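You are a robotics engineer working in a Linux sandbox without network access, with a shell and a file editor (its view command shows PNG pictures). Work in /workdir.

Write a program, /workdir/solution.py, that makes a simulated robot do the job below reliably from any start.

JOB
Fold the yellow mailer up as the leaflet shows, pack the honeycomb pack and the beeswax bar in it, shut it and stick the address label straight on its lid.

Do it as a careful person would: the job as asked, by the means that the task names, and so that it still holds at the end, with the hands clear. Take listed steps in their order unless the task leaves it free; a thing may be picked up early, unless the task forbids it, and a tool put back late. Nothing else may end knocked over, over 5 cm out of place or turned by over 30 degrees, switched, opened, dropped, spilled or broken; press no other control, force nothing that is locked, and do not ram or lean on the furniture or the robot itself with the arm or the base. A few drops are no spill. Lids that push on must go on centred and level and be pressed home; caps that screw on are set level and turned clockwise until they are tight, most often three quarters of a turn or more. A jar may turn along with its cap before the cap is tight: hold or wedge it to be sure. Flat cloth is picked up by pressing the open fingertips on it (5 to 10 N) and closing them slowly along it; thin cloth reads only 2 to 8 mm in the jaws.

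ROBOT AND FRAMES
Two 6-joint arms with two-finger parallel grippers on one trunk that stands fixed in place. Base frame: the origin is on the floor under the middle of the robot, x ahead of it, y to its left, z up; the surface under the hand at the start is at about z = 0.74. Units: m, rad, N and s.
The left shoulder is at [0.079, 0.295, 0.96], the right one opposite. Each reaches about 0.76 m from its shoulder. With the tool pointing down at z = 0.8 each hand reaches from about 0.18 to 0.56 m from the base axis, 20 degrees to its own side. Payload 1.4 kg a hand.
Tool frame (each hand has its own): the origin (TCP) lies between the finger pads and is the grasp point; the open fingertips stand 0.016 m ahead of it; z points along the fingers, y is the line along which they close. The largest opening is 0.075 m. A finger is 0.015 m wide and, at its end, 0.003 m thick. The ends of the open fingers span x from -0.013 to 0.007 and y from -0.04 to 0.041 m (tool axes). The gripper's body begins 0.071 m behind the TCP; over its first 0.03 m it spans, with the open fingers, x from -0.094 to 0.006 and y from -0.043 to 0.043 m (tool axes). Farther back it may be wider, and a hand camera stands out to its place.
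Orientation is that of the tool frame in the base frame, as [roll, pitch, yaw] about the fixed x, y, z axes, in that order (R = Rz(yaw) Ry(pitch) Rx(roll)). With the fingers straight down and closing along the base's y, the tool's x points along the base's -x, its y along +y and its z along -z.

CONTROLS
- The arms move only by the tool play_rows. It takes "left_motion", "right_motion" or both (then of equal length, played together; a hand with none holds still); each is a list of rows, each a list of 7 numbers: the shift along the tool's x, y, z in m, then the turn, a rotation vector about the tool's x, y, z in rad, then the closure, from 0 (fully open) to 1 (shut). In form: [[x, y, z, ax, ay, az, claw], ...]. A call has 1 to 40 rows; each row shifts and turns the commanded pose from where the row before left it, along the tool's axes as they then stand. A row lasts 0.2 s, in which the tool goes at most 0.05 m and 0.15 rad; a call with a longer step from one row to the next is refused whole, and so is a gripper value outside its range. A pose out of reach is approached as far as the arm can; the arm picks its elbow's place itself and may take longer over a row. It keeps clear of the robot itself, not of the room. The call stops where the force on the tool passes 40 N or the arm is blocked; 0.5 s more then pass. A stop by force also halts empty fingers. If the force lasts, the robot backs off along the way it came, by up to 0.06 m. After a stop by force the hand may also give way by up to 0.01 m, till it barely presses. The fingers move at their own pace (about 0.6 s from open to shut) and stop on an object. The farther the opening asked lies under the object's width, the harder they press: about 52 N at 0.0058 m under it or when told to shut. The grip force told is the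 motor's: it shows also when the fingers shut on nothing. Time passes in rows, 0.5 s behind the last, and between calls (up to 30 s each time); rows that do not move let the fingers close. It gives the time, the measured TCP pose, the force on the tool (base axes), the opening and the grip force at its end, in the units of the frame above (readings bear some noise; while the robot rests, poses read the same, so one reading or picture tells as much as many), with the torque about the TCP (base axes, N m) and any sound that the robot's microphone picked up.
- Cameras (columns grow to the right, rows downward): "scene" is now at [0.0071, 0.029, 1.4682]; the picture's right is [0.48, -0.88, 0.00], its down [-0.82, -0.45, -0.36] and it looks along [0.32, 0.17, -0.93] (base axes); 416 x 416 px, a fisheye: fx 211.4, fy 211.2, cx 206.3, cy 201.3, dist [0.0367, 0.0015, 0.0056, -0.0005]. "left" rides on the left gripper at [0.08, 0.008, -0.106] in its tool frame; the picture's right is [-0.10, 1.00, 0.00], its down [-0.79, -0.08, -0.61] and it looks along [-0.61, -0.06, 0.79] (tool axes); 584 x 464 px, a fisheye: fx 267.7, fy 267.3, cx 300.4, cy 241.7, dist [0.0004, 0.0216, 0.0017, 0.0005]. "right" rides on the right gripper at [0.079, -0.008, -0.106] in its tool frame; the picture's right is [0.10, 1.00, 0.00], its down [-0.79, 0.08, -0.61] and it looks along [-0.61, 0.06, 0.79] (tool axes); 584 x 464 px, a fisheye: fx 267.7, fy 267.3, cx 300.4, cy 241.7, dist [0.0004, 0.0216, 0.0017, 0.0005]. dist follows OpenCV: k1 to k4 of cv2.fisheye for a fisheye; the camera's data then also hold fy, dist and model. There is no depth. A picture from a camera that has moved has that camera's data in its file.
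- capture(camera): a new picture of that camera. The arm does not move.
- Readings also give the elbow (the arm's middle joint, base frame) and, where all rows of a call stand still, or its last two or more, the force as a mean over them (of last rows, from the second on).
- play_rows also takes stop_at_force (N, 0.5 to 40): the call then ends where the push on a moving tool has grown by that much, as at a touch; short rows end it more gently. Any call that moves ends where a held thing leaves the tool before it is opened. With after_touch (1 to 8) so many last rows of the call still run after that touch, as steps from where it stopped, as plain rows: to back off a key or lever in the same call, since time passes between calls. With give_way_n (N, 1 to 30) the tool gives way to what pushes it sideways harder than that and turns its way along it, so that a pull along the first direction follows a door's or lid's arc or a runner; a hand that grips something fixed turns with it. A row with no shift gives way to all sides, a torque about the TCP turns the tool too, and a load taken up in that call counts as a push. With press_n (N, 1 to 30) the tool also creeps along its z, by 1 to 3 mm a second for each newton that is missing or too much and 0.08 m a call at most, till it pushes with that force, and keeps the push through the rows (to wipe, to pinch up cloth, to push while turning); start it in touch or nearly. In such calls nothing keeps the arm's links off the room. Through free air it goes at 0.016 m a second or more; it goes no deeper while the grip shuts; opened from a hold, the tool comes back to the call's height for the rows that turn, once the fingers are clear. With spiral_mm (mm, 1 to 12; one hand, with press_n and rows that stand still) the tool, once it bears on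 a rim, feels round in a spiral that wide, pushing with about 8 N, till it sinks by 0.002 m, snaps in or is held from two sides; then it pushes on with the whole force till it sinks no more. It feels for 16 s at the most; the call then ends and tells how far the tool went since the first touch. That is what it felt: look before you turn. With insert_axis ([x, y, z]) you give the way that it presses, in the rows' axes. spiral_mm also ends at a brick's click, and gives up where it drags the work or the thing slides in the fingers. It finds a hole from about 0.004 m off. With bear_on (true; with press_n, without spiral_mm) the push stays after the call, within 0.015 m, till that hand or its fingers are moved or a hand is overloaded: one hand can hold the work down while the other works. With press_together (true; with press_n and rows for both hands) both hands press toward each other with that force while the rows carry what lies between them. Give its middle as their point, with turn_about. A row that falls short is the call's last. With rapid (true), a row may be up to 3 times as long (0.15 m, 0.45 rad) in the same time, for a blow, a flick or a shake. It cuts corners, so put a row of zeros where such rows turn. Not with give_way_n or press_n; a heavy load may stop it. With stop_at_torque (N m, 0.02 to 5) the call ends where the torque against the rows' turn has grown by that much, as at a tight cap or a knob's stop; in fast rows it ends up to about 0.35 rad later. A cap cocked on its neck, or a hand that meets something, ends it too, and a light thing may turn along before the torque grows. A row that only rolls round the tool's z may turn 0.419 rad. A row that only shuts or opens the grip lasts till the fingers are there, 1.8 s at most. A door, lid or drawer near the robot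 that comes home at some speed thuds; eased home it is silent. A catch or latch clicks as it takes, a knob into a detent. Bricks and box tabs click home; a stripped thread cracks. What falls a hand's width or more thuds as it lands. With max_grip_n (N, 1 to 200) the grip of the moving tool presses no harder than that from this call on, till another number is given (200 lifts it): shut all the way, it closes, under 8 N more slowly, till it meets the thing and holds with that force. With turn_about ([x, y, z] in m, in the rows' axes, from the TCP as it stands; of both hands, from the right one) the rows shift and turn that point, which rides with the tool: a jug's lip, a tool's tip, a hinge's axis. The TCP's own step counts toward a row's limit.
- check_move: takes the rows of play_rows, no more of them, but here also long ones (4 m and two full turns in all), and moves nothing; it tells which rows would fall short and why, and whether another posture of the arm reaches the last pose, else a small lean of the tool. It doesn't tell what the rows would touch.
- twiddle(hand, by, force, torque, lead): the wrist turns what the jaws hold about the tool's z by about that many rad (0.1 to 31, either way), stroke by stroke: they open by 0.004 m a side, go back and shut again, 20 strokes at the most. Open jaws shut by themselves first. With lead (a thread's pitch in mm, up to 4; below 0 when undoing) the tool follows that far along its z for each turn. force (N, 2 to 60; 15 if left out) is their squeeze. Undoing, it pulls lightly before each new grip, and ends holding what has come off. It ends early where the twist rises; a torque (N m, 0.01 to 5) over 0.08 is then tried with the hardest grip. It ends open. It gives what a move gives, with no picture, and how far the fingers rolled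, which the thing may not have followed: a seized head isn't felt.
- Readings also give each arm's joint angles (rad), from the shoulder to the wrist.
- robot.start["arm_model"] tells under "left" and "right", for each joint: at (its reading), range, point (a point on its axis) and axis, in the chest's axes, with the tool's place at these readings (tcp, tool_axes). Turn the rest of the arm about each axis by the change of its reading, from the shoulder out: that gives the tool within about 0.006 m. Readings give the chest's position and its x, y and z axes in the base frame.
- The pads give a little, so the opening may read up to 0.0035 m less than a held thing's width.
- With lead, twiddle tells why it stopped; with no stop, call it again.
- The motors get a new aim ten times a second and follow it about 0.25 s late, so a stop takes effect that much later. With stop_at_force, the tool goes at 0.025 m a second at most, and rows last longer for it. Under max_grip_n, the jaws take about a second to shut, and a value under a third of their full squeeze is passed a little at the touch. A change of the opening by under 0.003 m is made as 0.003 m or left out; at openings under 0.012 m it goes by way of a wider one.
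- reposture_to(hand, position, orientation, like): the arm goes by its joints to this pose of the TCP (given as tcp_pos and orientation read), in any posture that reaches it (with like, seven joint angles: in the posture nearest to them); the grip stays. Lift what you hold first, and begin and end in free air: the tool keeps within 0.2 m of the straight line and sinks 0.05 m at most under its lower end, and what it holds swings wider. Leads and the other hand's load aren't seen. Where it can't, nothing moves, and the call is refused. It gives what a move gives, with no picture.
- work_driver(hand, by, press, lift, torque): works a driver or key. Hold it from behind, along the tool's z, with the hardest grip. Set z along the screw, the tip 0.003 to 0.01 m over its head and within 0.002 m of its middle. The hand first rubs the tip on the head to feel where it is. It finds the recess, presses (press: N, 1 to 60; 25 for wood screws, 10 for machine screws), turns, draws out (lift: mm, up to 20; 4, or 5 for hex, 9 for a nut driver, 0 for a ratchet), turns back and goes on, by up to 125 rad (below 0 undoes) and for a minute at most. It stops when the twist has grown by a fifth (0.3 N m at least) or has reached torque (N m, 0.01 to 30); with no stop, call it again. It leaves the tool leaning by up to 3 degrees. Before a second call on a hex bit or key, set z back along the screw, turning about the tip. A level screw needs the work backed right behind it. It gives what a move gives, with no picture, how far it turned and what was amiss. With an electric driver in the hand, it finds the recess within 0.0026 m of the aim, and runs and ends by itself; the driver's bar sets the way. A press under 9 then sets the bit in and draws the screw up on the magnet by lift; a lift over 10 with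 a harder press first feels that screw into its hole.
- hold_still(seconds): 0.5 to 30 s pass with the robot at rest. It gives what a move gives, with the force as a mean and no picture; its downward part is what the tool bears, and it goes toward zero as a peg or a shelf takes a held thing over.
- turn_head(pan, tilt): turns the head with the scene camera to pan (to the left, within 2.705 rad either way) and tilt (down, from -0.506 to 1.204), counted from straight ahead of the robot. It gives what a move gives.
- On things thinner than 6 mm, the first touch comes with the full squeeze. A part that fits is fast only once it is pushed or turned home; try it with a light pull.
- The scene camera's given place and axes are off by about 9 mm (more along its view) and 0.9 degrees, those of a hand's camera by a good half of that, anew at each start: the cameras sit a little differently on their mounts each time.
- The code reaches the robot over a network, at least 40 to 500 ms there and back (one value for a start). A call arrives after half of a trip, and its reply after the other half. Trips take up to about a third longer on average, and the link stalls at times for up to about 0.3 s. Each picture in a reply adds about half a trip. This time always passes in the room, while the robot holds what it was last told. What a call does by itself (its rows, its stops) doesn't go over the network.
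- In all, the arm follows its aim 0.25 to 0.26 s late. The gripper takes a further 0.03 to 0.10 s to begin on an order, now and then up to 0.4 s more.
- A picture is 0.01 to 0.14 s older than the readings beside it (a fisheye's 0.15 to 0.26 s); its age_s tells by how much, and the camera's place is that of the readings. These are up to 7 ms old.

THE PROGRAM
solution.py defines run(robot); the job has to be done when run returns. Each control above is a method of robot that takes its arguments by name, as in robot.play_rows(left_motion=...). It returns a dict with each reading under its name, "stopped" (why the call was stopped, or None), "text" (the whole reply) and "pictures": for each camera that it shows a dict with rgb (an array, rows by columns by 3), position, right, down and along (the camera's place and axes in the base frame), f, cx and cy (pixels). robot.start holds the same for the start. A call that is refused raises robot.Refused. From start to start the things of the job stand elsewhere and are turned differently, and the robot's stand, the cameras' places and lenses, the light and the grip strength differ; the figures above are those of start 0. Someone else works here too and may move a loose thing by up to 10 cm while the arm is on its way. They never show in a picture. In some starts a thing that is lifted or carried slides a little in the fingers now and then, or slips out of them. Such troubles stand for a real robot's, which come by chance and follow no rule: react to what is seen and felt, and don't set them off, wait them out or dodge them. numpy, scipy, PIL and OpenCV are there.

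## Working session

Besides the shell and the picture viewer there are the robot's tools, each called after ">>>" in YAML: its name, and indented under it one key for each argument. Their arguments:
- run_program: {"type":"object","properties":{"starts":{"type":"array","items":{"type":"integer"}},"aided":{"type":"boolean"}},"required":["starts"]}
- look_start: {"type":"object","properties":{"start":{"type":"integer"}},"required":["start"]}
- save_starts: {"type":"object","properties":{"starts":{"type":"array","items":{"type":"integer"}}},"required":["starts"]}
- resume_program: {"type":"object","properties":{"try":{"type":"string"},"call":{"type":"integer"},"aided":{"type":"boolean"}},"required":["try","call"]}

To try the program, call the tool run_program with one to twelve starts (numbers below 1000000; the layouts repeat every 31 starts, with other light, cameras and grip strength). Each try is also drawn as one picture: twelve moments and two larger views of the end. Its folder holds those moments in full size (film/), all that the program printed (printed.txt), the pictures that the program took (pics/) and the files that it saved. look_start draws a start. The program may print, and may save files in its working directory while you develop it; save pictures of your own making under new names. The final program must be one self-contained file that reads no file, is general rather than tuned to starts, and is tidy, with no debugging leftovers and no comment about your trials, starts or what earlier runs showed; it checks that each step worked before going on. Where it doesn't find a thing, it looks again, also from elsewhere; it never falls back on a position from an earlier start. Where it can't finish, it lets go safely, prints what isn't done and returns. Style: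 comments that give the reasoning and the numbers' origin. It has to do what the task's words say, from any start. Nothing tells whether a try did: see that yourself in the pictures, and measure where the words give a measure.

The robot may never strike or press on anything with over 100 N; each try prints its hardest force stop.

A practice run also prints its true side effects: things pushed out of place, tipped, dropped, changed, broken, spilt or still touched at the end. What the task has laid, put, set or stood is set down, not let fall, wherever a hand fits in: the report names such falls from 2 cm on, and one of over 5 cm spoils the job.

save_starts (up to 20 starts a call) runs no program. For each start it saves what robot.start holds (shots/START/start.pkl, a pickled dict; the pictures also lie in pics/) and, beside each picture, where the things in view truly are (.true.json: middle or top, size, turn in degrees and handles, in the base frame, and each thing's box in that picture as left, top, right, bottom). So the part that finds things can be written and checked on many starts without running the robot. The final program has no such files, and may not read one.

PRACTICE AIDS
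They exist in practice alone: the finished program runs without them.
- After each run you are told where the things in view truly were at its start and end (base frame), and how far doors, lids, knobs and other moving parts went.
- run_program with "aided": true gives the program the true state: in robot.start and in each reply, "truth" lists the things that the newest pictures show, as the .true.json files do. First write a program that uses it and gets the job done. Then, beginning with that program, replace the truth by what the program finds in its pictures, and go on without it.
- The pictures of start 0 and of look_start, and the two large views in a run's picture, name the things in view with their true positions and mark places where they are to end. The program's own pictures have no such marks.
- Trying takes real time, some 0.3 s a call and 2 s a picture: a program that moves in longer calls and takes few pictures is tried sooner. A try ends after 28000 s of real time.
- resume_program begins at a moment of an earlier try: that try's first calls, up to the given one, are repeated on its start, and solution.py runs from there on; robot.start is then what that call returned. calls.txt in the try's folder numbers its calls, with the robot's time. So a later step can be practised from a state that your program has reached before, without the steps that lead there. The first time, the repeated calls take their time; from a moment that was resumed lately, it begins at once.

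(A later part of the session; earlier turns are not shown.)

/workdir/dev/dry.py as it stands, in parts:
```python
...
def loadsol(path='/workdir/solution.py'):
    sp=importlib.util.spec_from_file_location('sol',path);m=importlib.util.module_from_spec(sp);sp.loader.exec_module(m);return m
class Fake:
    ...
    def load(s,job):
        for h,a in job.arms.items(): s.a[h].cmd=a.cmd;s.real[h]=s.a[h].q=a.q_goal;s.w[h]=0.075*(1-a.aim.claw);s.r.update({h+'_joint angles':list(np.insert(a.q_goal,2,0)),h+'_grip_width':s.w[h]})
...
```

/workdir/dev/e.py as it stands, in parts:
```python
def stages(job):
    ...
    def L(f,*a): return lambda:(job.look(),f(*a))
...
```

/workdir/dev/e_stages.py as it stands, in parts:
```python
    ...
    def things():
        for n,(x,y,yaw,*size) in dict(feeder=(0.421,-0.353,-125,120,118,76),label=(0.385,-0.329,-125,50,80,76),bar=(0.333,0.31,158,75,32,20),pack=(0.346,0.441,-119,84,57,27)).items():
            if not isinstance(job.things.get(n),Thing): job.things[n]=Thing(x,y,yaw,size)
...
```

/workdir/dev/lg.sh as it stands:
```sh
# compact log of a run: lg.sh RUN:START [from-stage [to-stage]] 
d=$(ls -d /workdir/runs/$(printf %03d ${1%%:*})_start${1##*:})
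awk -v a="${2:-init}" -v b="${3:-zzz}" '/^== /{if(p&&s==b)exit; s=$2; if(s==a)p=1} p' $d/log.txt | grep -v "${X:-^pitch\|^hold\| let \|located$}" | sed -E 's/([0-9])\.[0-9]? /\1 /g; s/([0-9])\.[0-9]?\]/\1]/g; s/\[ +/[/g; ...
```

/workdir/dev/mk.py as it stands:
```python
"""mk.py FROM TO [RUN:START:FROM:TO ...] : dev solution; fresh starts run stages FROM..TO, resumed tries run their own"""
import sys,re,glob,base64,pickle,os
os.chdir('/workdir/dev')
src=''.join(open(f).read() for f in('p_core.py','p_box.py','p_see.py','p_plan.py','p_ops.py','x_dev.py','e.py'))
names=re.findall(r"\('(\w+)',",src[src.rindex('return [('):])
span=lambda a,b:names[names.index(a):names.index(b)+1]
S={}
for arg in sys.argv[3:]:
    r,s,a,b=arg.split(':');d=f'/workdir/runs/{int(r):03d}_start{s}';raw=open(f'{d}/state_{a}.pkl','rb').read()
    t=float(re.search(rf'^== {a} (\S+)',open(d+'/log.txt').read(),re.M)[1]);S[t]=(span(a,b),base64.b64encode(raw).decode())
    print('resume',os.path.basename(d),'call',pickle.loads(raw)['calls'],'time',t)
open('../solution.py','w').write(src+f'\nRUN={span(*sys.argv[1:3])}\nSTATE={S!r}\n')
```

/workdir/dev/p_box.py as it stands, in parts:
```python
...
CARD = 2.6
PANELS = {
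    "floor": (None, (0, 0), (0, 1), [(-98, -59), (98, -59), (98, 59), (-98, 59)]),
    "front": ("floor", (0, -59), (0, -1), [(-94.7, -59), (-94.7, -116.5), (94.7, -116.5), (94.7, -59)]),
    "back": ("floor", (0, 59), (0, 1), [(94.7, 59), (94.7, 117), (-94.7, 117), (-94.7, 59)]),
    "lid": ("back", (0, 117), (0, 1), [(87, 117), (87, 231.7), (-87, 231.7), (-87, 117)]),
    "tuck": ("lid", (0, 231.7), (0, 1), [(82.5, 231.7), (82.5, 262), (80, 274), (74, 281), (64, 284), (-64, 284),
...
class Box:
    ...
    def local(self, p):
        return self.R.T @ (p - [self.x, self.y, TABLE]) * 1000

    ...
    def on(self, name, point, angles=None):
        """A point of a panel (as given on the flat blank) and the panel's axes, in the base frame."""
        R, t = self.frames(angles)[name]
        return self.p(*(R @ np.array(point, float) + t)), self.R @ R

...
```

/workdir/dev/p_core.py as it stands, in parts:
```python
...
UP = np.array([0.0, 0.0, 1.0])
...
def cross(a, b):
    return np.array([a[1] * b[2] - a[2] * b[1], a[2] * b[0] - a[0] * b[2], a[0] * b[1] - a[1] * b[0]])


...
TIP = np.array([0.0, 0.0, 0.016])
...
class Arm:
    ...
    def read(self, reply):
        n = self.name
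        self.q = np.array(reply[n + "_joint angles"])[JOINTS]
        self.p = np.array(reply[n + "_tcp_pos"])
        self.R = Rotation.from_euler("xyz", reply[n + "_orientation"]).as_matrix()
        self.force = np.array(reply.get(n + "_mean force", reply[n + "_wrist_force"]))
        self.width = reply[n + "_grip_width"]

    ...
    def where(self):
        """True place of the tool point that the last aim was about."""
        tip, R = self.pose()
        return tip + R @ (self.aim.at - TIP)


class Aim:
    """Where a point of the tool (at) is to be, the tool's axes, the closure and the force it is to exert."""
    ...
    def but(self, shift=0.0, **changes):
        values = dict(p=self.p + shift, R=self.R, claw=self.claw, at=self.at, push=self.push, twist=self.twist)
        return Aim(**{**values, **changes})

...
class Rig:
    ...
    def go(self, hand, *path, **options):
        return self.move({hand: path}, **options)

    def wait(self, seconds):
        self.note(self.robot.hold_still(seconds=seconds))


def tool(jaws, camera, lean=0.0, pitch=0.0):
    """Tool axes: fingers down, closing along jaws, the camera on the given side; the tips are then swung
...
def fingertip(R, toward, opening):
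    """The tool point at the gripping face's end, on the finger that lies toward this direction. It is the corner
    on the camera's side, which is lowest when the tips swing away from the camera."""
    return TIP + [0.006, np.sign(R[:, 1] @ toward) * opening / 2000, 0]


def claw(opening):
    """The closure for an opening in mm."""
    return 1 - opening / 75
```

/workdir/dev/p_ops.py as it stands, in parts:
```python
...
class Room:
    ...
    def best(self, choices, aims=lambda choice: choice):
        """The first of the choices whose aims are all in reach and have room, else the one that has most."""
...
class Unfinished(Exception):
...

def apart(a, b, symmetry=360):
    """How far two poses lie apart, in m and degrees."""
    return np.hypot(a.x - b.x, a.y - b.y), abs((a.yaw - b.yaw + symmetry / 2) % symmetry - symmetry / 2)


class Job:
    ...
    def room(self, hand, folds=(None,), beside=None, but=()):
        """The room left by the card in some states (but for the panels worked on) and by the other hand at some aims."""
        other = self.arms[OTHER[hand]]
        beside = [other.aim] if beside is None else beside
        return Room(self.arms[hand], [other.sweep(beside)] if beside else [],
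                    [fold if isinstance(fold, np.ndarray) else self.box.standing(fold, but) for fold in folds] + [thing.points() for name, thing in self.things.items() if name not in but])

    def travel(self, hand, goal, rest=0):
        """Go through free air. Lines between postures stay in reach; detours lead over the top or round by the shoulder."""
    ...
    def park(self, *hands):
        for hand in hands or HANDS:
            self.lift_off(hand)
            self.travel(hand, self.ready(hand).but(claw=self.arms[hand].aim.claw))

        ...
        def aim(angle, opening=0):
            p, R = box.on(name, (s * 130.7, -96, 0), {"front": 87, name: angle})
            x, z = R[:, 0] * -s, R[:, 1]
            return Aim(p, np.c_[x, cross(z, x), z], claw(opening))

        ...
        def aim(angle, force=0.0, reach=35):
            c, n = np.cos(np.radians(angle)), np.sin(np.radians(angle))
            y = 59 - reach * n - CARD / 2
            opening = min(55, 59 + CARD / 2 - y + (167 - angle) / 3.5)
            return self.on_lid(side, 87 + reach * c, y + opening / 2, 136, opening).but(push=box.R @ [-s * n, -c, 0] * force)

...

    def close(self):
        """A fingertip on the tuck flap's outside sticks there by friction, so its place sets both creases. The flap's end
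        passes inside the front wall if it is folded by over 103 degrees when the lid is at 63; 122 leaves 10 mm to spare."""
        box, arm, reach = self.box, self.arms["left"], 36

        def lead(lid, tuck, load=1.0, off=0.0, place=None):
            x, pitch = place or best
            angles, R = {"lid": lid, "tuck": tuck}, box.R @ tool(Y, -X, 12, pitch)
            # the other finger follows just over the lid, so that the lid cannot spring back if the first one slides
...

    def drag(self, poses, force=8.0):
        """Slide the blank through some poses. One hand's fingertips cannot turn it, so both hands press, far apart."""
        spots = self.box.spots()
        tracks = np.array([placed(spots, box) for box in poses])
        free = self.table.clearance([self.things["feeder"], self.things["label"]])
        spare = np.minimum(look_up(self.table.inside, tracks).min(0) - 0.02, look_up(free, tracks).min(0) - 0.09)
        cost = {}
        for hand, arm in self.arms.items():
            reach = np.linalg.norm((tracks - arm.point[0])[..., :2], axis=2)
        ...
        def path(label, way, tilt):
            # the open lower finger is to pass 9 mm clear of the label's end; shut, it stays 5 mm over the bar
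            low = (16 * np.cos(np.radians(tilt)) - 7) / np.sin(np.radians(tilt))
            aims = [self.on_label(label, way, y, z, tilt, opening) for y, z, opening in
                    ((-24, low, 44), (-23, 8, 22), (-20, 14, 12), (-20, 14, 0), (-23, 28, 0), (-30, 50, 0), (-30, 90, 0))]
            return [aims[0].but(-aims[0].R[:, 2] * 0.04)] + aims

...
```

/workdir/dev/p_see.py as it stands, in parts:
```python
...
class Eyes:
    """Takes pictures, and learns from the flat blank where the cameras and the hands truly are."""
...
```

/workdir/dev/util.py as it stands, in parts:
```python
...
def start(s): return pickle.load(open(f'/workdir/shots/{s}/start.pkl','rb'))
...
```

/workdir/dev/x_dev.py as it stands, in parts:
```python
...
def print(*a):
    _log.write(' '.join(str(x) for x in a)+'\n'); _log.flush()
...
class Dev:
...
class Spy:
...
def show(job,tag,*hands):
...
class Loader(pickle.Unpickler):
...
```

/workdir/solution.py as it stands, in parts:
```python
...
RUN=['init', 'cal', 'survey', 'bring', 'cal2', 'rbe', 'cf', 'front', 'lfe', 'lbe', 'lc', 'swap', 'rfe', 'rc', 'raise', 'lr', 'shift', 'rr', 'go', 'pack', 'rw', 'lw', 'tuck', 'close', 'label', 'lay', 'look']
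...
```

```bash
cd /workdir/dev
python3 - <<'EOF'
s=open('p_ops.py').read()
a=s.index('    def close(self):'); b=s.index('    def drag(self')
s=s[:a]+'''    def on_tuck(self, place, lid, tuck, off=0.0):
        """The front finger of the open hand on the tuck flap's outside, with the force that holds both creases there."""
        box, (x, pitch), reach = self.box, place, 36
        R, angles, moments, levers = box.R @ tool(Y, -X, 15, pitch), {"lid": lid, "tuck": tuck}, [], []
        p = box.on("tuck", (x, 231.7 + reach, -CARD / 2 - off), angles)[0]
        # a crease is a spring from its rest to the farthest that it has been folded, and yields there at about 1 N mm a mm
        for name, strength in (("lid", 0.175), ("tuck", 0.16)):
            most = max(self.most[name], angles[name], 13)
            moments.append(strength * max(angles[name] - sprung(most), 0) / (most - sprung(most)))
            levers.append(cross(box.R @ X, p - box.on(name, (x, PANELS[name][1][1], 0), angles)[0]))
        return Aim(p, R, claw(72), fingertip(R, box.R @ -Y, 72), np.linalg.lstsq(levers, moments, rcond=None)[0] * (off == 0))

    def lead(self, place, *stages):
        """The fingertip sticks to the flap by friction, so its place sets both creases. The arm is soft, so after each
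        stage the aims are shifted by what the hand has missed. Tells whether the finger stayed on the flap."""
        arm, bias = self.arms["left"], np.zeros(3)
        for stage in stages:
            aims = [self.on_tuck(place, *angles) for angles in stage]
            self.rig.go("left", *[aim.but(bias) for aim in aims], step=0.008)
            self.show(f"lead {stage[-1]} {bias * 1000 @ self.box.R} {self.box.local(aims[-1].p)} {aims[-1].push @ self.box.R}", "left")
            self.most = {name: max(self.most[name], *angles) for name, angles in zip(("lid", "tuck"), np.transpose(stage)[:2])}
            missed = aims[-1].p - arm.where()
            if missed @ self.box.R @ Y < -0.014:
                return False
            bias = np.clip(bias + 0.6 * missed, -0.02, 0.02) * [1, 1, 0]
        return True

    def close(self):
        """The flap's end passes inside the front wall if it is folded by over 103 degrees when the lid is at 63. The finger
        would slip against the new lid's crease, so a first pass, with the flap outside the wall, softens that."""
        box, arm = self.box, self.arms["left"]
        self.most = dict(lid=0, tuck=box.angles["tuck"] / 0.6 + 13)
        rest = lambda: (sprung(self.most["lid"]), sprung(self.most["tuck"]))
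        place = self.room("left", but=PANELS).best(itertools.product((-5, -15, -25, -35), (15, 25)),
                                                   lambda place: [self.on_tuck(place, *at) for at in ((*rest(), 14), (40, 110), (70, 116), (78, 72))])
        print("close", place)

        def press(lid, radius, force=0.0, off=0.0, lean=3):
            R = box.R @ tool(Y, -X, lean, place[1])
            p = box.on("lid", (place[0], 117 + radius, -CARD / 2 - off), {"lid": lid})[0]
            return Aim(p, R, claw(72), fingertip(R, box.R @ Y, 72), -UP * force)

        self.travel("left", self.on_tuck(place, *rest(), 14))
        self.lead(place, [(*rest(), 1), (6, 45, 0.1), (13, 50), (18, 62), (23, 78), (29, 92)], [(38, 106)], [(50, 95), (62, 82)], [(78, 72)])
        self.rig.wait(5)
        self.show("soft", "left")
        self.lead(place, [(62, 68), (50, 62), (*rest(), 4), (*rest(), 14)])
        lid, tuck = rest()
        if self.lead(place, [(lid, tuck, 1), (lid + 4, 66), (47, 78), (48, 92)], [(50, 105)], [(52, 115)], [(55, 117)], [(61, 117)], [(66, 116)], [(71, 113)]):
            # the flap springs against the wall's inside, and the other finger takes the lid over
            self.rig.go("left", self.on_tuck(place, 70, 98, 3), step=0.008)
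            self.show("off", "left")
            self.rig.go("left", press(75, 57, 2, 0, 10), press(82, 62, 3), step=0.008)
            self.show("down", "left")
            self.rig.go("left", press(90, 66, 8), step=0.005, rest=15)
            self.show("home", "left")
            self.rig.go("left", press(90, 66), press(90, 66, 0, 35), step=0.01, rest=3)
        # out to the front first, in case the finger has got under the flap
        self.rig.go("left", self.on_tuck(place, 70, 40, 14), self.on_tuck(place, 35, 40, 14), step=0.015)
        box.angles.update(lid=90, tuck=90)
        self.show("shut", "left")
        self.park()
        self.show("parked")

'''+s[b:]
s=s.replace('''def apart(a, b''','''def sprung(angle):
    """Where a crease comes to rest after a fold to this angle."""
    return max(0.6 * (angle - 13), 0)


def apart(a, b''')
open('p_ops.py','w').write(s)
EOF
python3 mk.py init look 50:5:close:look
```

```text
resume 050_start5 call 351 time 739.8
```

>>> resume_program:
  try: "050_start5"
  call: 351
  aided: true

```text
start 5: the program ran to its end; ended at 747 s after 3 calls; force stops 0; side effects: hp mailer flap is still touched; hp mailer right roll is still touched; picture: runs/055_start5/film.png
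truly, at the start (base frame, m): yellow mailer middle [0.462, 0.065, 0.741], turned 159.0 degrees; honeycomb pack middle [0.324, 0.332, 0.753], turned 130.0 degrees; yellow mailer inside top [0.46, 0.061, 0.743], turned 159.0 degrees; beeswax bar middle [0.475, 0.266, 0.75], turned 71.0 degrees; address label middle [0.432, -0.396, 0.815], turned -102.0 degrees; yellow mailer right lid wing middle [0.298, -0.06, 0.741], turned to 0.0 degrees (shut 90.0, open 0.0); yellow mailer lid middle [0.399, -0.098, 0.741], turned to -0.0 degrees (shut 90.0, open 0.0); yellow mailer tuck flap middle [0.37, -0.175, 0.741], turned to -0.0 degrees (shut 90.0, open 0.0); yellow mailer right back ear middle [0.318, 0.027, 0.741], turned to 0.0 degrees (shut 90.0, open 0.0); yellow mailer back wall middle [0.43, -0.017, 0.741], turned to -0.0 degrees (shut 90.0, open 0.0); yellow mailer left lid wing middle [0.5, -0.138, 0.741], turned to 0.0 degrees (shut 90.0, open 0.0); yellow mailer right outer wall middle [0.343, 0.111, 0.741], turned to -0.0 degrees (shut 90.0, open 0.0); yellow mailer right wall top middle [0.312, 0.122, 0.741], turned to 0.0 degrees (shut 90.0, open 0.0); yellow mailer left back ear middle [0.544, -0.059, 0.741], turned to 0.0 degrees (shut 90.0, open 0.0); yellow mailer right inner wall middle [0.283, 0.134, 0.741], turned to 0.0 degrees (shut 90.0, open 0.0); yellow mailer left outer wall middle [0.581, 0.019, 0.741], turned to -0.0 degrees (shut 90.0, open 0.0)
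truly, at the end (base frame, m): yellow mailer middle [0.389, 0.078, 0.741], turned -91.0 degrees; honeycomb pack middle [0.391, 0.106, 0.756], turned 179.0 degrees; yellow mailer inside top [0.393, 0.078, 0.743], turned -91.0 degrees; beeswax bar middle [0.396, 0.035, 0.753], turned 179.0 degrees; yellow mailer right wall top middle [0.388, -0.017, 0.8], turned to 82.1 degrees (shut 90.0, open 0.0); yellow mailer tuck flap middle [0.371, 0.078, 0.886], turned to 94.9 degrees (shut 90.0, open 0.0); yellow mailer right lid wing middle [0.399, -0.007, 0.841], turned to 94.3 degrees (shut 90.0, open 0.0); yellow mailer right front ear middle [0.355, -0.017, 0.769], turned to 89.5 degrees (shut 90.0, open 0.0); yellow mailer right outer wall middle [0.388, -0.02, 0.771], turned to 89.6 degrees (shut 90.0, open 0.0); yellow mailer right inner wall middle [0.388, -0.013, 0.772], turned to 97.1 degrees (shut 90.0, open 0.0); yellow mailer lid middle [0.419, 0.078, 0.85], turned to 27.2 degrees (shut 90.0, open 0.0); yellow mailer left lid wing middle [0.401, 0.163, 0.841], turned to 96.1 degrees (shut 90.0, open 0.0); yellow mailer front wall middle [0.33, 0.079, 0.77], turned to 89.5 degrees (shut 90.0, open 0.0); yellow mailer left wall top middle [0.39, 0.173, 0.8], turned to 83.2 degrees (shut 90.0, open 0.0); yellow mailer back wall middle [0.448, 0.078, 0.771], turned to 91.3 degrees (shut 90.0, open 0.0); yellow mailer left inner wall middle [0.39, 0.17, 0.772], turned to 96.1 degrees (shut 90.0, open 0.0)
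truly, parts that move: yellow mailer right lid wing turns from 90 (shut) to 0 (open) degrees: 0 at the start, 0 to 94.3 on the way, 94.3 at the end; yellow mailer lid turns from 90 (shut) to 0 (open) degrees: -0 at the start, -0.9 to 27.2 on the way, 27.2 at the end; yellow mailer tuck flap turns from 90 (shut) to 0 (open) degrees: -0 at the start, -0 to 94.9 on the way, 94.9 at the end; yellow mailer right back ear turns from 90 (shut) to 0 (open) degrees: 0 at the start, 0 to 0 on the way, 0 at the end; yellow mailer back wall turns from 90 (shut) to 0 (open) degrees: -0 at the start, -0 to 91.3 on the way, 91.3 at the end; yellow mailer left lid wing turns from 90 (shut) to 0 (open) degrees: 0 at the start, 0 to 96.1 on the way, 96.1 at the end; yellow mailer right outer wall turns from 90 (shut) to 0 (open) degrees: -0 at the start, -0 to 89.6 on the way, 89.6 at the end; yellow mailer right wall top turns from 90 (shut) to 0 (open) degrees: 0 at the start, 0 to 82.1 on the way, 82.1 at the end
```

```bash
cd /workdir/dev; W=230 ./lg.sh 55:5 close
```

```text
== close 739 351 0
 look (389,78,-91) err(3.4,2.8,-0.8) found0.72 moved(-5,-4,1) Lt92/83 Rt95/82
close (-5, 25)
1 lead (29, 92) [0 0 0] [-5 -28 142] [-0 2 -3] l:[-6 -25 141] lag[-1 3 -1] F[0 1 5] M(-3,-3,1) lid=27 tuck=95
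FAILED ValueError('setting an array element with a sequence. The requested array has an inhomogeneous shape after 1 dimensions. The detected shape was (6,) + inhomogeneous part.')
k"), np.transpose(stage)[:2])}
 ~~~~~~~~~~~~^^^^^^^
 return _wrapfunc(a, 'transpose', axes)
 return _wrapit(obj, method, *args, **kwds)
 conv = _array_converter(obj)
ValueError: setting an array element with a sequence. The requested array has an inhomogeneous shape after 1 dimensions. The detected shape was (6,) + inhomogeneous part.
```

```bash
cd /workdir/dev; python3 - <<'EOF'
s=open('p_ops.py').read()
s=s.replace('''            self.most = {name: max(self.most[name], *angles) for name, angles in zip(("lid", "tuck"), np.transpose(stage)[:2])}''','''            self.most = {name: max(self.most[name], stage[-1][k]) for k, name in enumerate(("lid", "tuck"))}''')
open('p_ops.py','w').write(s)
EOF
cat > dry2.py <<'EOF'
"""dry2.py RUN:START FROM TO : run stages kinematically from a saved state (looks are stubbed)"""
import sys,os,pickle,io,zlib,numpy as np
sys.path.insert(0,'/workdir/dev')
from dry import *
S=loadsol();r,st=sys.argv[1].split(':');d=f'/workdir/runs/{int(r):03d}_start{st}'
f=Fake(S,pickle.load(open(f'/workdir/shots/{int(st)%31}/start.pkl','rb')))
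f.r.update(left_finger_force=0,right_finger_force=0,heard='click, click')
raw=pickle.load(open(f'{d}/state_{sys.argv[2]}.pkl','rb'));L=S.Loader(io.BytesIO(zlib.decompress(raw['data'])));L.robot=S.Spy(f);D=L.load();job=D['job'];S.Dev.job=job;S.Dev.true=D['true'];f.load(job)
for h,a in job.arms.items(): f.r.update({h+'_tcp_pos':list(a.p),h+'_orientation':list(Rot.from_matrix(a.R).as_euler('xyz'))})
S.Job.glance=lambda s,*a,**k:s.box; S.Job.look=lambda s,*a,**k:s.box
S.Job.find=lambda s,n,*a:s.things[n]; S.Job.spot=lambda s,v,n,r:s.things[n]
class V:
    def fit(s,make,spread,*a): make(np.zeros(len(spread))); return np.zeros(len(spread)),None,1.0
    def __getattr__(s,n): return lambda *a,**k:1.0
S.Eyes.view=lambda s,*a:V()
on=False
for name,g in S.stages(job):
    on|=name==sys.argv[2]
    if on: job.tag=name;S.print('==',name,round(f.t));g()
    if name==sys.argv[3]: break
print('time',round(f.t),'calls',f.n)
pickle.dump(dict(rec=S.Dev.rec,err={h:a.err for h,a in job.arms.items()}),open('rec.pkl','wb'))
os.system('grep "reach\|tight" log.txt | head -20')
EOF
python3 mk.py init look 50:5:close:look; python3 dry2.py 50:5 close lay 2>&1 | tail; cut -c1-150 /tmp/dry/log.txt | head -30
```

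```text
resume 050_start5 call 351 time 739.8
/workdir/dev/dry2.py:23: SyntaxWarning: invalid escape sequence '\|'
  os.system('grep "reach\|tight" log.txt | head -20')
tight travel right lay 0.82 0.91
time 136 calls 52
== close 0
close (-5, 25)
13 lead (29, 92) [0. 0. 0.] [ -5.  -28.1 142.2] [ 0.   2.  -3.9] l:[ -5.  -28.1 142.2] lag[-0. -0. -0.] F[-0.  -2.   3.9] M(-5,-4,1) front=90 back=89 
15 lead (38, 106) [0. 0. 0.] [ -5.  -33.8 121.3] [-0.   2.7 -3.7] l:[ -5.  -33.8 121.3] lag[-0. -0. -0.] F[ 0.  -2.7  3.7] M(-5,-4,1)
18 lead (62, 82) [0. 0. 0.] [ -5.  -64.5  84.8] [-0.   1.6 -1.7] l:[ -5.  -64.5  84.8] lag[-0. -0. -0.] F[ 0.  -1.6  1.7] M(-5,-4,1)
21 lead (78, 72) [0. 0. 0.] [ -5.  -72.3  52.6] [ 0.   0.9 -1.3] l:[ -5.  -72.3  52.6] lag[-0. -0. -0.] F[-0.  -0.9  1.3] M(-5,-4,1)
22 soft l:[ -5.  -72.3  52.6] lag[-0. -0. -0.] F[-0.  -0.9  1.3] M(-5,-4,1)
30 lead (39.0, 55.8, 14) [0. 0. 0.] [ -5.  -50.3 160.7] [0. 0. 0.] l:[ -5.  -50.3 160.7] lag[-0. -0. -0.] F[0. 0. 0.] M(-5,-4,1)
34 lead (48, 92) [0. 0. 0.] [ -5.  -50.4 109.3] [ 0.   2.8 -1.7] l:[ -5.  -50.4 109.3] lag[-0. -0. -0.] F[-0.  -2.8  1.7] M(-5,-4,1)
35 lead (50, 105) [0. 0. 0.] [ -5.  -45.3 101. ] [-0.   3.9 -2. ] l:[ -5.  -45.3 101. ] lag[-0. -0. -0.] F[ 0.  -3.9  2. ] M(-5,-4,1)
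36 lead (52, 115) [0. 0. 0.] [ -5.  -40.7  95.1] [ 0.   4.1 -2. ] l:[ -5.  -40.7  95.1] lag[-0. -0. -0.] F[-0.  -4.1  2. ] M(-5,-4,1)
37 lead (55, 117) [0. 0. 0.] [ -5.  -41.3  89.6] [-0.   4.2 -2. ] l:[ -5.  -41.3  89.6] lag[-0. -0. -0.] F[ 0.  -4.2  2. ] M(-5,-4,1)
38 lead (61, 117) [0. 0. 0.] [ -5.  -43.9  79. ] [ 0.   4.3 -1.8] l:[ -5.  -43.9  79. ] lag[-0. -0. -0.] F[-0.  -4.3  1.8] M(-5,-4,1)
39 lead (66, 116) [0. 0. 0.] [ -5.  -45.8  69.9] [-0.   4.4 -1.6] l:[ -5.  -45.8  69.9] lag[-0. -0. -0.] F[ 0.  -4.4  1.6] M(-5,-4,1)
40 lead (71, 113) [0. 0. 0.] [ -5.  -48.2  60.6] [ 0.   4.2 -1.4] l:[ -5.  -48.2  60.6] lag[-0. -0. -0.] F[-0.  -4.2  1.4] M(-5,-4,1)
41 off l:[ -5.  -60.5  64.2] lag[-0. -0. -0.] F[0. 0. 0.] M(-5,-4,1)
43 down l:[-5.  -2.2 69.2] lag[-0. -0. -0.] F[0. 0. 3.] M(-5,-4,1)
52 home l:[-5.  -7.  60.6] lag[-0. -0.  0.] F[0. 0. 8.] M(-5,-4,1)
62 shut l:[ -5.  -37.6 177.4] lag[-0. -0. -0.] F[0. 0. 0.] M(-5,-4,1)
78 parked M(-5,-4,1)
== label 51
peel (1, 45)
100 at r:[468.3  20.7  81.6] lag[-0. -0.  0.] F[0. 0. 0.] M(-5,-4,1)
101 shut r:[468.5  21.7  83.5] lag[-0. -0.  0.] F[0. 0. 0.] M(-5,-4,1)
102 shut r:[469.   24.6  89.5] lag[-0. -0. -0.] F[0. 0. 0.] M(-5,-4,1)
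105 shut r:[469.   24.6  89.5] lag[-0. -0. -0.] F[0. 0. 0.] M(-5,-4,1)
113 peeled r:[467.2  14.8 165.5] lag[-0. -0. -0.] F[0. 0. 0.] M(-5,-4,1)
== lay 70
tight travel right lay 0.82 0.91
  held [ 0. 66.  0.  4.] found1.00 [405.4  52.2 843. ] None
```

>>> resume_program:
  try: "050_start5"
  call: 351
  aided: true

```text
start 5: the program ran to its end; ended at 884 s after 59 calls; force stops 0; side effects: none; picture: runs/056_start5/film.png
truly, at the start (base frame, m): yellow mailer middle [0.462, 0.065, 0.741], turned 159.0 degrees; honeycomb pack middle [0.324, 0.332, 0.753], turned 130.0 degrees; yellow mailer inside top [0.46, 0.061, 0.743], turned 159.0 degrees; beeswax bar middle [0.475, 0.266, 0.75], turned 71.0 degrees; address label middle [0.432, -0.396, 0.815], turned -102.0 degrees; yellow mailer right lid wing middle [0.298, -0.06, 0.741], turned to 0.0 degrees (shut 90.0, open 0.0); yellow mailer lid middle [0.399, -0.098, 0.741], turned to -0.0 degrees (shut 90.0, open 0.0); yellow mailer tuck flap middle [0.37, -0.175, 0.741], turned to -0.0 degrees (shut 90.0, open 0.0); yellow mailer right back ear middle [0.318, 0.027, 0.741], turned to 0.0 degrees (shut 90.0, open 0.0); yellow mailer back wall middle [0.43, -0.017, 0.741], turned to -0.0 degrees (shut 90.0, open 0.0); yellow mailer left lid wing middle [0.5, -0.138, 0.741], turned to 0.0 degrees (shut 90.0, open 0.0); yellow mailer right outer wall middle [0.343, 0.111, 0.741], turned to -0.0 degrees (shut 90.0, open 0.0); yellow mailer right wall top middle [0.312, 0.122, 0.741], turned to 0.0 degrees (shut 90.0, open 0.0); yellow mailer left back ear middle [0.544, -0.059, 0.741], turned to 0.0 degrees (shut 90.0, open 0.0); yellow mailer right inner wall middle [0.283, 0.134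, 0.741], turned to 0.0 degrees (shut 90.0, open 0.0); yellow mailer left outer wall middle [0.581, 0.019, 0.741], turned to -0.0 degrees (shut 90.0, open 0.0)
truly, at the end (base frame, m): yellow mailer middle [0.482, 0.177, 0.741], turned -86.0 degrees; yellow mailer inside top [0.486, 0.178, 0.743], turned -86.0 degrees; address label middle [0.401, 0.119, 0.849], turned -84.0 degrees; label feeder middle [0.474, -0.404, 0.777], turned -102.0 degrees; yellow mailer left lid wing middle [0.475, 0.262, 0.816], turned to 95.6 degrees (shut 90.0, open 0.0); yellow mailer left wall top middle [0.476, 0.272, 0.8], turned to 83.1 degrees (shut 90.0, open 0.0); suction nozzle middle [0.4, 0.816, 0.765], turned -90.0 degrees; yellow mailer left outer wall middle [0.476, 0.276, 0.771], turned to 89.6 degrees (shut 90.0, open 0.0); yellow mailer left inner wall middle [0.476, 0.268, 0.772], turned to 96.1 degrees (shut 90.0, open 0.0); yellow mailer tuck flap middle [0.423, 0.173, 0.857], turned to 55.4 degrees (shut 90.0, open 0.0)
truly, parts that move: yellow mailer right lid wing turns from 90 (shut) to 0 (open) degrees: 0 at the start, 0 to 94.3 on the way, 94.1 at the end; yellow mailer lid turns from 90 (shut) to 0 (open) degrees: -0 at the start, -0.9 to 87.1 on the way, 70.2 at the end; yellow mailer tuck flap turns from 90 (shut) to 0 (open) degrees: -0 at the start, -0 to 105.1 on the way, 55.4 at the end; yellow mailer right back ear turns from 90 (shut) to 0 (open) degrees: 0 at the start, 0 to 0 on the way, 0 at the end; yellow mailer back wall turns from 90 (shut) to 0 (open) degrees: -0 at the start, -0 to 91.3 on the way, 91.1 at the end; yellow mailer left lid wing turns from 90 (shut) to 0 (open) degrees: 0 at the start, 0 to 96.1 on the way, 95.6 at the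 end; yellow mailer right outer wall turns from 90 (shut) to 0 (open) degrees: -0 at the start, -0 to 89.7 on the way, 89.6 at the end; yellow mailer right wall top turns from 90 (shut) to 0 (open) degrees: 0 at the start, 0 to 82.3 on the way, 82.3 at the end
```

```bash
cd /workdir/dev; W=230 ./lg.sh 56:5 close
```

```text
== close 739 351 0
 look (389,78,-91) err(3.4,2.8,-0.8) found0.72 moved(-5,-4,1) Lt92/83 Rt95/82
close (-5, 25)
1 lead (29, 92) [0 0 0] [-5 -28 142] [-0 2 -3] l:[-6 -24 141] lag[-1 3 -0] F[-0 -0 5] M(-3,-3,1) lid=27 tuck=95
2 lead (38, 106) [0 -2 0] [-5 -33 121] [-0 2 -3] l:[-6 -33 121] lag[-2 2 -0] F[0 0 5] M(-3,-3,1) lid=37 tuck=105
3 lead (62, 82) [1 -2 0] [-5 -64 84] [0 1 -1] l:[-1 -49 88] lag[1 17 3] F[0 2 3] M(-3,-2,0) lid=34 tuck=55
4 soft l:[-1 -49 88] lag[1 17 3] F[0 2 3] w72 g1 M(-3,-3,0)
 MOVED pack [0.391, 0.106, 0.756] 179 -> [0.367, 0.11, 0.756] -175 0
 MOVED bar [0.396, 0.035, 0.753] 179 -> [0.379, 0.039, 0.753] -174 0
5 lead (29.4, 55.8, 14) [0 0 0] [-5 -31 177] [0 0 0] l:[-5 -31 176] lag[-0 0 -0] F[-1 -2 -2] M(-6,-24,7) lid=12 tuck=50
6 lead (48, 92) [0 0 0] [-5 -50 109] [0 2 -2] l:[-5 -40 111] lag[-0 9 1] F[-0 -1 0] M(-6,-24,7)
7 lead (50, 105) [0 -5 0] [-5 -45 101] [0 3 -2] l:[-4 -36 104] lag[-0 14 3] F[0 -0 2] M(-6,-24,7) tuck=56
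8 lead (52, 115) [0 -11 0] [-5 -40 95] [-0 3 -2] l:[-4 -35 99] lag[-0 16 4] F[0 -0 2] M(-6,-24,7) tuck=65
9 lead (55, 117) [0 -14 0] [-5 -41 89] [0 4 -2] l:[-4 -35 94] lag[0 20 4] F[1 0 2] M(-6,-24,7) tuck=69
10 lead (61, 117) [-0 -17 0] [-5 -43 79] [0 4 -2] l:[-3 -39 85] lag[2 21 6] F[-0 -0 4] M(-6,-24,7) lid=17 tuck=78
11 lead (66, 116) [-1 -20 0] [-5 -45 69] [0 4 -2] l:[-2 -42 77] lag[3 23 8] F[-0 -1 5] M(-6,-24,7) lid=20 tuck=88
 MOVED pack [0.367, 0.11, 0.756] -175 -> [0.37, 0.11, 0.763] -175 7
 MOVED bar [0.379, 0.039, 0.753] -174 -> [0.381, 0.04, 0.759] -174 7
12 lead (71, 113) [-2 -20 0] [-5 -48 60] [0 4 -1] l:[-3 -37 72] lag[4 31 11] F[-0 -2 10] M(-7,-18,6) tilt7 lid=29 tuck=90
13 off l:[-2 -36 73] lag[2 23 8] F[-2 -2 11] M(-7,-16,6) tilt8
 MOVED pack [0.37, 0.11, 0.765] -175 -> [0.391, 0.111, 0.771] -174 22
 MOVED bar [0.382, 0.04, 0.76] -174 -> [0.388, 0.04, 0.771] -174 22
14 down l:[-4 41 91] lag[0 44 22] F[-4 0 17] w72 g3 M(-8,-3,5) tilt22 lid=40 tuck=87
 MOVED bar [0.388, 0.04, 0.771] -174 -> [0.398, 0.042, 0.769] -176 27
15 home l:[-4 39 81] lag[0 46 21] F[-2 2 19] w69 g2 M(-9,-2,3) tilt27 back=86 lid=56 tuck=80
 MOVED pack [0.392, 0.112, 0.773] -176 -> [0.361, 0.115, 0.756] -178 0
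 MOVED bar [0.398, 0.042, 0.769] -176 -> [0.368, 0.045, 0.753] -178 0
17 shut l:[-6 -38 176] lag[-1 -0 -1] F[-1 -2 -2] M(-11,-46,3) tilt3 back=90 lid=14 tuck=40
20 parked M(-12,-49,2) lid=25 tuck=44
== label 787 373 53
 look (343,88,-89) err(4.0,6.6,-0.7) found0.82 moved(-12,-49,2) lid87/25 tuck76/44 Rt93/82
 spot scene feeder (475,-409,77) score0.64 found1.00 err(0.9,-5.3,-1.0)
 spot scene label (428,-400,78) score0.82 found1.00 err(-3.8,-3.6,0.2)
tight right label 0.77
peel (1, 45)
 spot right label (431,-402,259) score0.86 found0.88 err(-1.4,-5.8,0.7)
24 at r:[482 53 81] lag[1 -1 -0] F[-1 -2 1] M(-4,-7,1)
25 shut r:[482 52 81] lag[1 -3 -1] F[-1 -1 -1] M(-4,-7,1)
26 shut r:[482 50 82] lag[-0 -8 -7] F[-1 -3 -3] M(-4,-7,1)
27 shut r:[483 57 89] lag[0 -2 -0] F[-0 -1 0] w0 g3 M(-4,-7,1)
28 peeled r:[481 49 165] lag[1 0 -0] F[-0 0 -2] w0 g4 M(-4,-7,1)
== lay 812 385 78
tight travel right lay 0 0.91
 MOVED pack [0.358, 0.116, 0.756] -179 -> [0.41, 0.148, 0.756] -175 0
 MOVED bar [0.363, 0.046, 0.753] -179 -> [0.423, 0.078, 0.753] -175 0
 held [1 68 -4 3] found0.06 [364 55 844] ([0.362, 0.065, 0.872], (-88.0), 35)
 MOVED pack [0.41, 0.148, 0.756] -175 -> [0.414, 0.15, 0.756] -175 0
 MOVED bar [0.423, 0.078, 0.753] -175 -> [0.427, 0.081, 0.753] -174 0
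31 laid r:[21 -26 75] lag[2 1 4] F[1 -0 3] w0 g4 M(-39,56,5) back=91 lid=71 tuck=64
33 dab l:[14 25 60] lag[-6 1 -1] F[-1 -1 16] w0 g46 M(-36,59,6) lid=87 tuck=36
35 back r:[19 -64 74] lag[0 -0 -1] F[-2 0 -1] M(-36,59,6) front=91
 MOVED pack [0.416, 0.146, 0.756] -174 -> [0.412, 0.144, 0.756] -176 0
 MOVED bar [0.43, 0.076, 0.753] -173 -> [0.425, 0.074, 0.753] -174 0
38 dab l:[17 13 61] lag[-3 3 -0] F[0 0 11] w0 g46 M(-34,54,4) tuck=40
 MOVED pack [0.412, 0.144, 0.756] -176 -> [0.407, 0.142, 0.756] -179 0
 MOVED bar [0.425, 0.074, 0.753] -174 -> [0.416, 0.071, 0.753] -177 0
40 dab l:[18 0 61] lag[-2 3 -0] F[-0 0 11] w0 g46 M(-32,47,1)
42 dab l:[18 -11 61] lag[-2 3 -0] F[-1 -0 12] w0 g47 M(-31,44,-0)
44 dab l:[7 -37 54] lag[-13 -11 -7] F[-1 -1 0] w0 g45 M(-31,44,-0) lid=79 tuck=55
 MOVED bar [0.412, 0.07, 0.753] -179 -> [0.416, 0.07, 0.753] -177 0
46 dab l:[6 -45 53] lag[-14 -10 -8] F[-0 -1 1] w0 g46 M(-31,48,1) lid=72 tuck=60
 MOVED pack [0.409, 0.141, 0.756] -178 -> [0.443, 0.154, 0.756] -161 0
 MOVED bar [0.418, 0.07, 0.753] -176 -> [0.475, 0.089, 0.753] -159 0
48 dab l:[10 25 52] lag[-10 -9 -8] F[-1 -3 1] w0 g46 M(-42,94,19) lid=77 tuck=62
 MOVED bar [0.475, 0.089, 0.753] -159 -> [0.479, 0.09, 0.753] -158 0
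 MOVED pack [0.446, 0.154, 0.756] -159 -> [0.486, 0.2, 0.756] -174 0
 MOVED bar [0.479, 0.09, 0.753] -158 -> [0.502, 0.13, 0.753] -173 0
== look 883 409 179
 look (489,179,-82) err(-8.2,-3.6,8.5) found0.52 moved(-94,140,8) lid85/70 tuck89/55 Lo99/90 Lt95/83 Ro74/90 Rt92/82
== DONE 883 410 181
```

```bash
cd /workdir/dev
python3 - <<'EOF'
s=open('p_ops.py').read()
a=s.index('        self.travel("left", self.on_tuck(place, *rest(), 14))'); b=s.index('            # the flap springs against')
s=s[:a]+'''        def on_top(lid, force=0.0, off=0.0):
            p, R = box.on("lid", (place[0], 205, -CARD / 2 - off), {"lid": lid})
            return Aim(p, box.R @ tool(Y, -X, 0, place[1]), 1, TIP + [0.006, -0.003, 0], R[:, 2] * force)

        self.travel("left", self.on_tuck(place, *rest(), 14))
        self.lead(place, [(*rest(), 1), (6, 45, 0.1), (13, 50), (18, 62), (23, 78), (29, 92)], [(38, 106)])
        self.rig.wait(2)
        self.rig.go("left", *[self.on_tuck(place, *at) for at in ((27, 80, 2), (*rest(), 3), (*rest(), 14))], step=0.015)
        lid = rest()[0]
        behind = on_top(lid, 0, 18)
        self.rig.go("left", behind.but(p=box.p(place[0], 45, 225)), rest=2)
        self.rig.go("left", behind.but(UP * 0.04), behind, on_top(lid, 0, 4), *[on_top(a, 2) for a in np.linspace(lid + 5, 85, 8)], step=0.012)
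        self.show("soft", "left")
        self.rig.wait(6)
        self.most["lid"] = 89
        lid, tuck = rest()
        self.rig.go("left", *[on_top(a) for a in np.linspace(80, lid, 4)], on_top(lid, 0, 45), step=0.02)
        self.show("rest", "left")
        self.rig.go("left", self.on_tuck(place, lid, tuck, 30), self.on_tuck(place, lid, tuck, 12), rest=1)
        if self.lead(place, [(lid, tuck, 1), (52, 68)], [(54, 80)], [(55, 92)], [(56, 105)], [(57, 111)], [(58, 113)], [(62, 114)], [(66, 115)], [(70, 116)]):
'''+s[b:]
s=s.replace('''            if missed @ self.box.R @ Y < -0.014:''','''            if missed @ self.box.R @ Y < -0.012:''')
s=s.replace('''            self.rig.go("left", self.on_tuck(place, 70, 98, 3), step=0.008)''','''            self.rig.go("left", self.on_tuck(place, 70, 98, 3), step=0.008)''')
s=s.replace('''        box.angles.update(lid=90, tuck=90)
        self.show("shut", "left")
''','''        box.angles.update(lid=90, tuck=90)
        self.show("shut", "left")
        if Dev.true.angles["lid"] < 80: raise Unfinished("dev")
''')
open('p_ops.py','w').write(s)
EOF
python3 mk.py init look 50:5:close:look; python3 dry2.py 50:5 close close 2>&1 | tail -3; cut -c1-130 /tmp/dry/log.txt | head -30
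```

```text
resume 050_start5 call 351 time 739.8
    if Dev.true.angles["lid"] < 80: raise Unfinished("dev")
                                    ^^^^^^^^^^^^^^^^^^^^^^^
sol.Unfinished: dev
== close 0
close (-5, 25)
13 lead (29, 92) [0. 0. 0.] [ -5.  -28.1 142.2] [ 0.   2.  -3.9] l:[ -5.  -28.1 142.2] lag[-0. -0. -0.] F[-0.  -2.   3.9] M(-5,-4,
15 lead (38, 106) [0. 0. 0.] [ -5.  -33.8 121.3] [-0.   2.7 -3.7] l:[ -5.  -33.8 121.3] lag[-0. -0. -0.] F[ 0.  -2.7  3.7] M(-5,-4
36 soft l:[ -5.  -28.6  68.3] lag[-0. -0. -0.] F[-0.   0.2  2. ] M(-5,-4,1)
41 rest l:[ -5.   28.5 153.9] lag[-0. -0. -0.] F[0. 0. 0.] M(-5,-4,1)
47 lead (52, 68) [0. 0. 0.] [ -5.  -63.2 113. ] [ 0.   1.  -0.7] l:[ -5.  -63.2 113. ] lag[-0. -0. -0.] F[-0.  -1.   0.7] M(-5,-4,
48 lead (54, 80) [0. 0. 0.] [ -5.  -60.6 102.6] [-0.   2.1 -1. ] l:[ -5.  -60.6 102.6] lag[-0. -0. -0.] F[ 0.  -2.1  1. ] M(-5,-4,
49 lead (55, 92) [0. 0. 0.] [ -5.  -55.7  95.6] [ 0.   3.  -1.3] l:[ -5.  -55.7  95.6] lag[-0. -0. -0.] F[-0.  -3.   1.3] M(-5,-4,
50 lead (56, 105) [0. 0. 0.] [ -5.  -49.   89.8] [ 0.   4.1 -1.5] l:[ -5.  -49.   89.8] lag[-0. -0. -0.] F[-0.  -4.1  1.5] M(-5,-4
51 lead (57, 111) [0. 0. 0.] [ -5.  -46.   86.8] [ 0.   4.2 -1.5] l:[ -5.  -46.   86.8] lag[-0. -0. -0.] F[-0.  -4.2  1.5] M(-5,-4
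52 lead (58, 113) [0. 0. 0.] [ -5.  -45.2  84.7] [ 0.   4.2 -1.5] l:[ -5.  -45.2  84.7] lag[-0. -0. -0.] F[-0.  -4.2  1.5] M(-5,-4
53 lead (62, 114) [0. 0. 0.] [ -5.  -46.1  77.3] [ 0.   4.3 -1.4] l:[ -5.  -46.1  77.3] lag[-0. -0. -0.] F[-0.  -4.3  1.4] M(-5,-4
54 lead (66, 115) [0. 0. 0.] [ -5.  -46.5  69.9] [-0.   4.4 -1.2] l:[ -5.  -46.5  69.9] lag[-0. -0. -0.] F[ 0.  -4.4  1.2] M(-5,-4
55 lead (70, 116) [0. 0. 0.] [ -5.  -46.3  62.6] [ 0.   4.5 -1.1] l:[ -5.  -46.3  62.6] lag[-0. -0. -0.] F[-0.  -4.5  1.1] M(-5,-4
56 off l:[ -5.  -60.5  64.2] lag[-0. -0. -0.] F[0. 0. 0.] M(-5,-4,1)
58 down l:[-5.  -2.2 69.2] lag[-0. -0. -0.] F[0. 0. 3.] M(-5,-4,1)
67 home l:[-5.  -7.  60.6] lag[-0. -0.  0.] F[0. 0. 8.] M(-5,-4,1)
77 shut l:[ -5.  -37.6 177.4] lag[-0. -0. -0.] F[0. 0. 0.] M(-5,-4,1)
```

>>> resume_program:
  try: "050_start5"
  call: 351
  aided: true

```text
start 5: the program ran to its end; ended at 791 s after 25 calls; force stops 0; side effects: hp mailer right roll is still touched; picture: runs/057_start5/film.png
truly, at the start (base frame, m): yellow mailer middle [0.462, 0.065, 0.741], turned 159.0 degrees; honeycomb pack middle [0.324, 0.332, 0.753], turned 130.0 degrees; yellow mailer inside top [0.46, 0.061, 0.743], turned 159.0 degrees; beeswax bar middle [0.475, 0.266, 0.75], turned 71.0 degrees; address label middle [0.432, -0.396, 0.815], turned -102.0 degrees; yellow mailer right lid wing middle [0.298, -0.06, 0.741], turned to 0.0 degrees (shut 90.0, open 0.0); yellow mailer lid middle [0.399, -0.098, 0.741], turned to -0.0 degrees (shut 90.0, open 0.0); yellow mailer tuck flap middle [0.37, -0.175, 0.741], turned to -0.0 degrees (shut 90.0, open 0.0); yellow mailer right back ear middle [0.318, 0.027, 0.741], turned to 0.0 degrees (shut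 90.0, open 0.0); yellow mailer back wall middle [0.43, -0.017, 0.741], turned to -0.0 degrees (shut 90.0, open 0.0); yellow mailer left lid wing middle [0.5, -0.138, 0.741], turned to 0.0 degrees (shut 90.0, open 0.0); yellow mailer right outer wall middle [0.343, 0.111, 0.741], turned to -0.0 degrees (shut 90.0, open 0.0); yellow mailer right wall top middle [0.312, 0.122, 0.741], turned to 0.0 degrees (shut 90.0, open 0.0); yellow mailer left back ear middle [0.544, -0.059, 0.741], turned to 0.0 degrees (shut 90.0, open 0.0); yellow mailer right inner wall middle [0.283, 0.134, 0.741], turned to 0.0 degrees (shut 90.0, open 0.0); yellow mailer left outer wall middle [0.581, 0.019, 0.741], turned to -0.0 degrees (shut 90.0, open 0.0)
truly, at the end (base frame, m): yellow mailer middle [0.399, 0.075, 0.741], turned -96.0 degrees; honeycomb pack middle [0.404, 0.103, 0.756], turned 173.0 degrees; yellow mailer inside top [0.403, 0.074, 0.743], turned -96.0 degrees; beeswax bar middle [0.402, 0.031, 0.753], turned 174.0 degrees; yellow mailer right lid wing middle [0.388, -0.01, 0.817], turned to 94.2 degrees (shut 90.0, open 0.0); yellow mailer right wall top middle [0.389, -0.019, 0.8], turned to 82.2 degrees (shut 90.0, open 0.0); yellow mailer right front ear middle [0.357, -0.016, 0.769], turned to 90.0 degrees (shut 90.0, open 0.0); yellow mailer right outer wall middle [0.389, -0.023, 0.771], turned to 90.3 degrees (shut 90.0, open 0.0); yellow mailer right inner wall middle [0.39, -0.016, 0.772], turned to 97.0 degrees (shut 90.0, open 0.0); yellow mailer tuck flap middle [0.34, 0.081, 0.861], turned to 50.6 degrees (shut 90.0, open 0.0); yellow mailer lid middle [0.411, 0.073, 0.833], turned to 52.9 degrees (shut 90.0, open 0.0); yellow mailer front wall middle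 [0.341, 0.081, 0.77], turned to 90.6 degrees (shut 90.0, open 0.0); yellow mailer back wall middle [0.457, 0.068, 0.771], turned to 90.9 degrees (shut 90.0, open 0.0); yellow mailer left lid wing middle [0.406, 0.159, 0.817], turned to 96.0 degrees (shut 90.0, open 0.0); yellow mailer left wall top middle [0.409, 0.169, 0.8], turned to 83.2 degrees (shut 90.0, open 0.0); yellow mailer left inner wall middle [0.409, 0.165, 0.772], turned to 96.1 degrees (shut 90.0, open 0.0)
truly, parts that move: yellow mailer right lid wing turns from 90 (shut) to 0 (open) degrees: 0 at the start, 0 to 94.3 on the way, 94.2 at the end; yellow mailer lid turns from 90 (shut) to 0 (open) degrees: -0 at the start, -0.9 to 86.2 on the way, 52.9 at the end; yellow mailer tuck flap turns from 90 (shut) to 0 (open) degrees: -0 at the start, -0 to 105.4 on the way, 50.6 at the end; yellow mailer right back ear turns from 90 (shut) to 0 (open) degrees: 0 at the start, 0 to 0 on the way, 0 at the end; yellow mailer back wall turns from 90 (shut) to 0 (open) degrees: -0 at the start, -0 to 91.3 on the way, 90.9 at the end; yellow mailer left lid wing turns from 90 (shut) to 0 (open) degrees: 0 at the start, 0 to 96.1 on the way, 96 at the end; yellow mailer right outer wall turns from 90 (shut) to 0 (open) degrees: -0 at the start, -0 to 90.4 on the way, 90.3 at the end; yellow mailer right wall top turns from 90 (shut) to 0 (open) degrees: 0 at the start, 0 to 82.2 on the way, 82.2 at the end
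```

```bash
cd /workdir/dev; W=200 ./lg.sh 57:5 close | head -50
```

```text
== close 739 351 0
 look (389,78,-91) err(3.4,2.8,-0.8) found0.72 moved(-5,-4,1) Lt92/83 Rt95/82
close (-5, 25)
1 lead (29, 92) [0 0 0] [-5 -28 142] [-0 2 -3] l:[-6 -24 141] lag[-1 3 -1] F[0 2 4] M(-3,-3,1) lid=27 tuck=96
2 lead (38, 106) [0 -2 0] [-5 -33 121] [-0 2 -3] l:[-6 -33 121] lag[-2 2 -0] F[0 -0 4] M(-3,-3,1) lid=37 tuck=105
6 soft l:[-8 -30 69] lag[-3 -1 0] F[-1 0 3] w0 g45 M(-3,-3,1) lid=82 tuck=59
8 rest l:[-7 28 155] lag[-2 0 1] F[-0 -4 -1] w0 g45 M(-3,-3,1) lid=50
10 lead (52, 68) [0 0 0] [-5 -63 113] [0 1 -0] l:[-5 -61 114] lag[-0 1 1] F[-0 -2 1] M(-3,-3,1) lid=53 tuck=62
11 lead (54, 80) [0 -1 0] [-5 -60 102] [0 2 -1] l:[-6 -60 103] lag[-2 1 0] F[0 -1 1] M(-3,-3,1) lid=56 tuck=72
12 lead (55, 92) [1 -1 0] [-5 -55 95] [0 3 -1] l:[-7 -56 96] lag[-3 0 0] F[-3 -5 1] w72 g1 M(-3,-3,1) lid=58 tuck=83
13 lead (56, 105) [2 -0 0] [-5 -49 89] [0 4 -1] l:[-7 -48 89] lag[-5 1 -0] F[-3 -6 1] w72 g2 M(-3,-3,1) lid=60 tuck=99
14 lead (57, 111) [4 -1 0] [-5 -46 86] [0 4 -1] l:[-7 -45 86] lag[-6 1 -0] F[-3 -7 0] w72 g2 M(-3,-1,-0) tuck=102
 MOVED pack [0.393, 0.106, 0.756] 178 -> [0.403, 0.103, 0.756] 174 0
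 MOVED bar [0.397, 0.035, 0.753] 178 -> [0.401, 0.031, 0.753] 174 0
15 lead (58, 113) [5 -1 0] [-5 -45 84] [-0 4 -1] l:[-6 -41 85] lag[-6 5 0] F[-1 -1 2] w72 g1 M(-0,7,-4) lid=63 tuck=96
16 lead (62, 114) [6 -3 0] [-5 -46 77] [-0 4 -1] l:[-5 -43 79] lag[-6 6 1] F[-2 -2 4] M(-0,7,-4) lid=66
17 lead (66, 115) [6 -5 0] [-5 -46 69] [0 4 -1] l:[-4 -44 72] lag[-6 6 2] F[-2 -3 7] w72 g1 M(0,7,-5) back=88
18 lead (70, 116) [6 -6 0] [-5 -46 62] [0 4 -1] l:[-4 -47 64] lag[-5 5 1] F[-1 -3 5] M(0,8,-5) front=91 lid=68 tuck=94
19 off l:[-6 -61 63] lag[-1 -1 -0] F[1 0 0] M(0,7,-5) lid=70 tuck=76
20 down l:[-6 2 69] lag[-1 4 0] F[-0 -2 2] M(0,7,-5) lid=79 tuck=59
21 home l:[-9 -5 60] lag[-4 1 0] F[-0 -0 8] M(0,7,-5) lid=86 tuck=50
23 shut l:[-6 -36 177] lag[-1 1 0] F[-1 -3 -0] M(0,8,-5) back=91 lid=53
FAILED Unfinished('dev')
```

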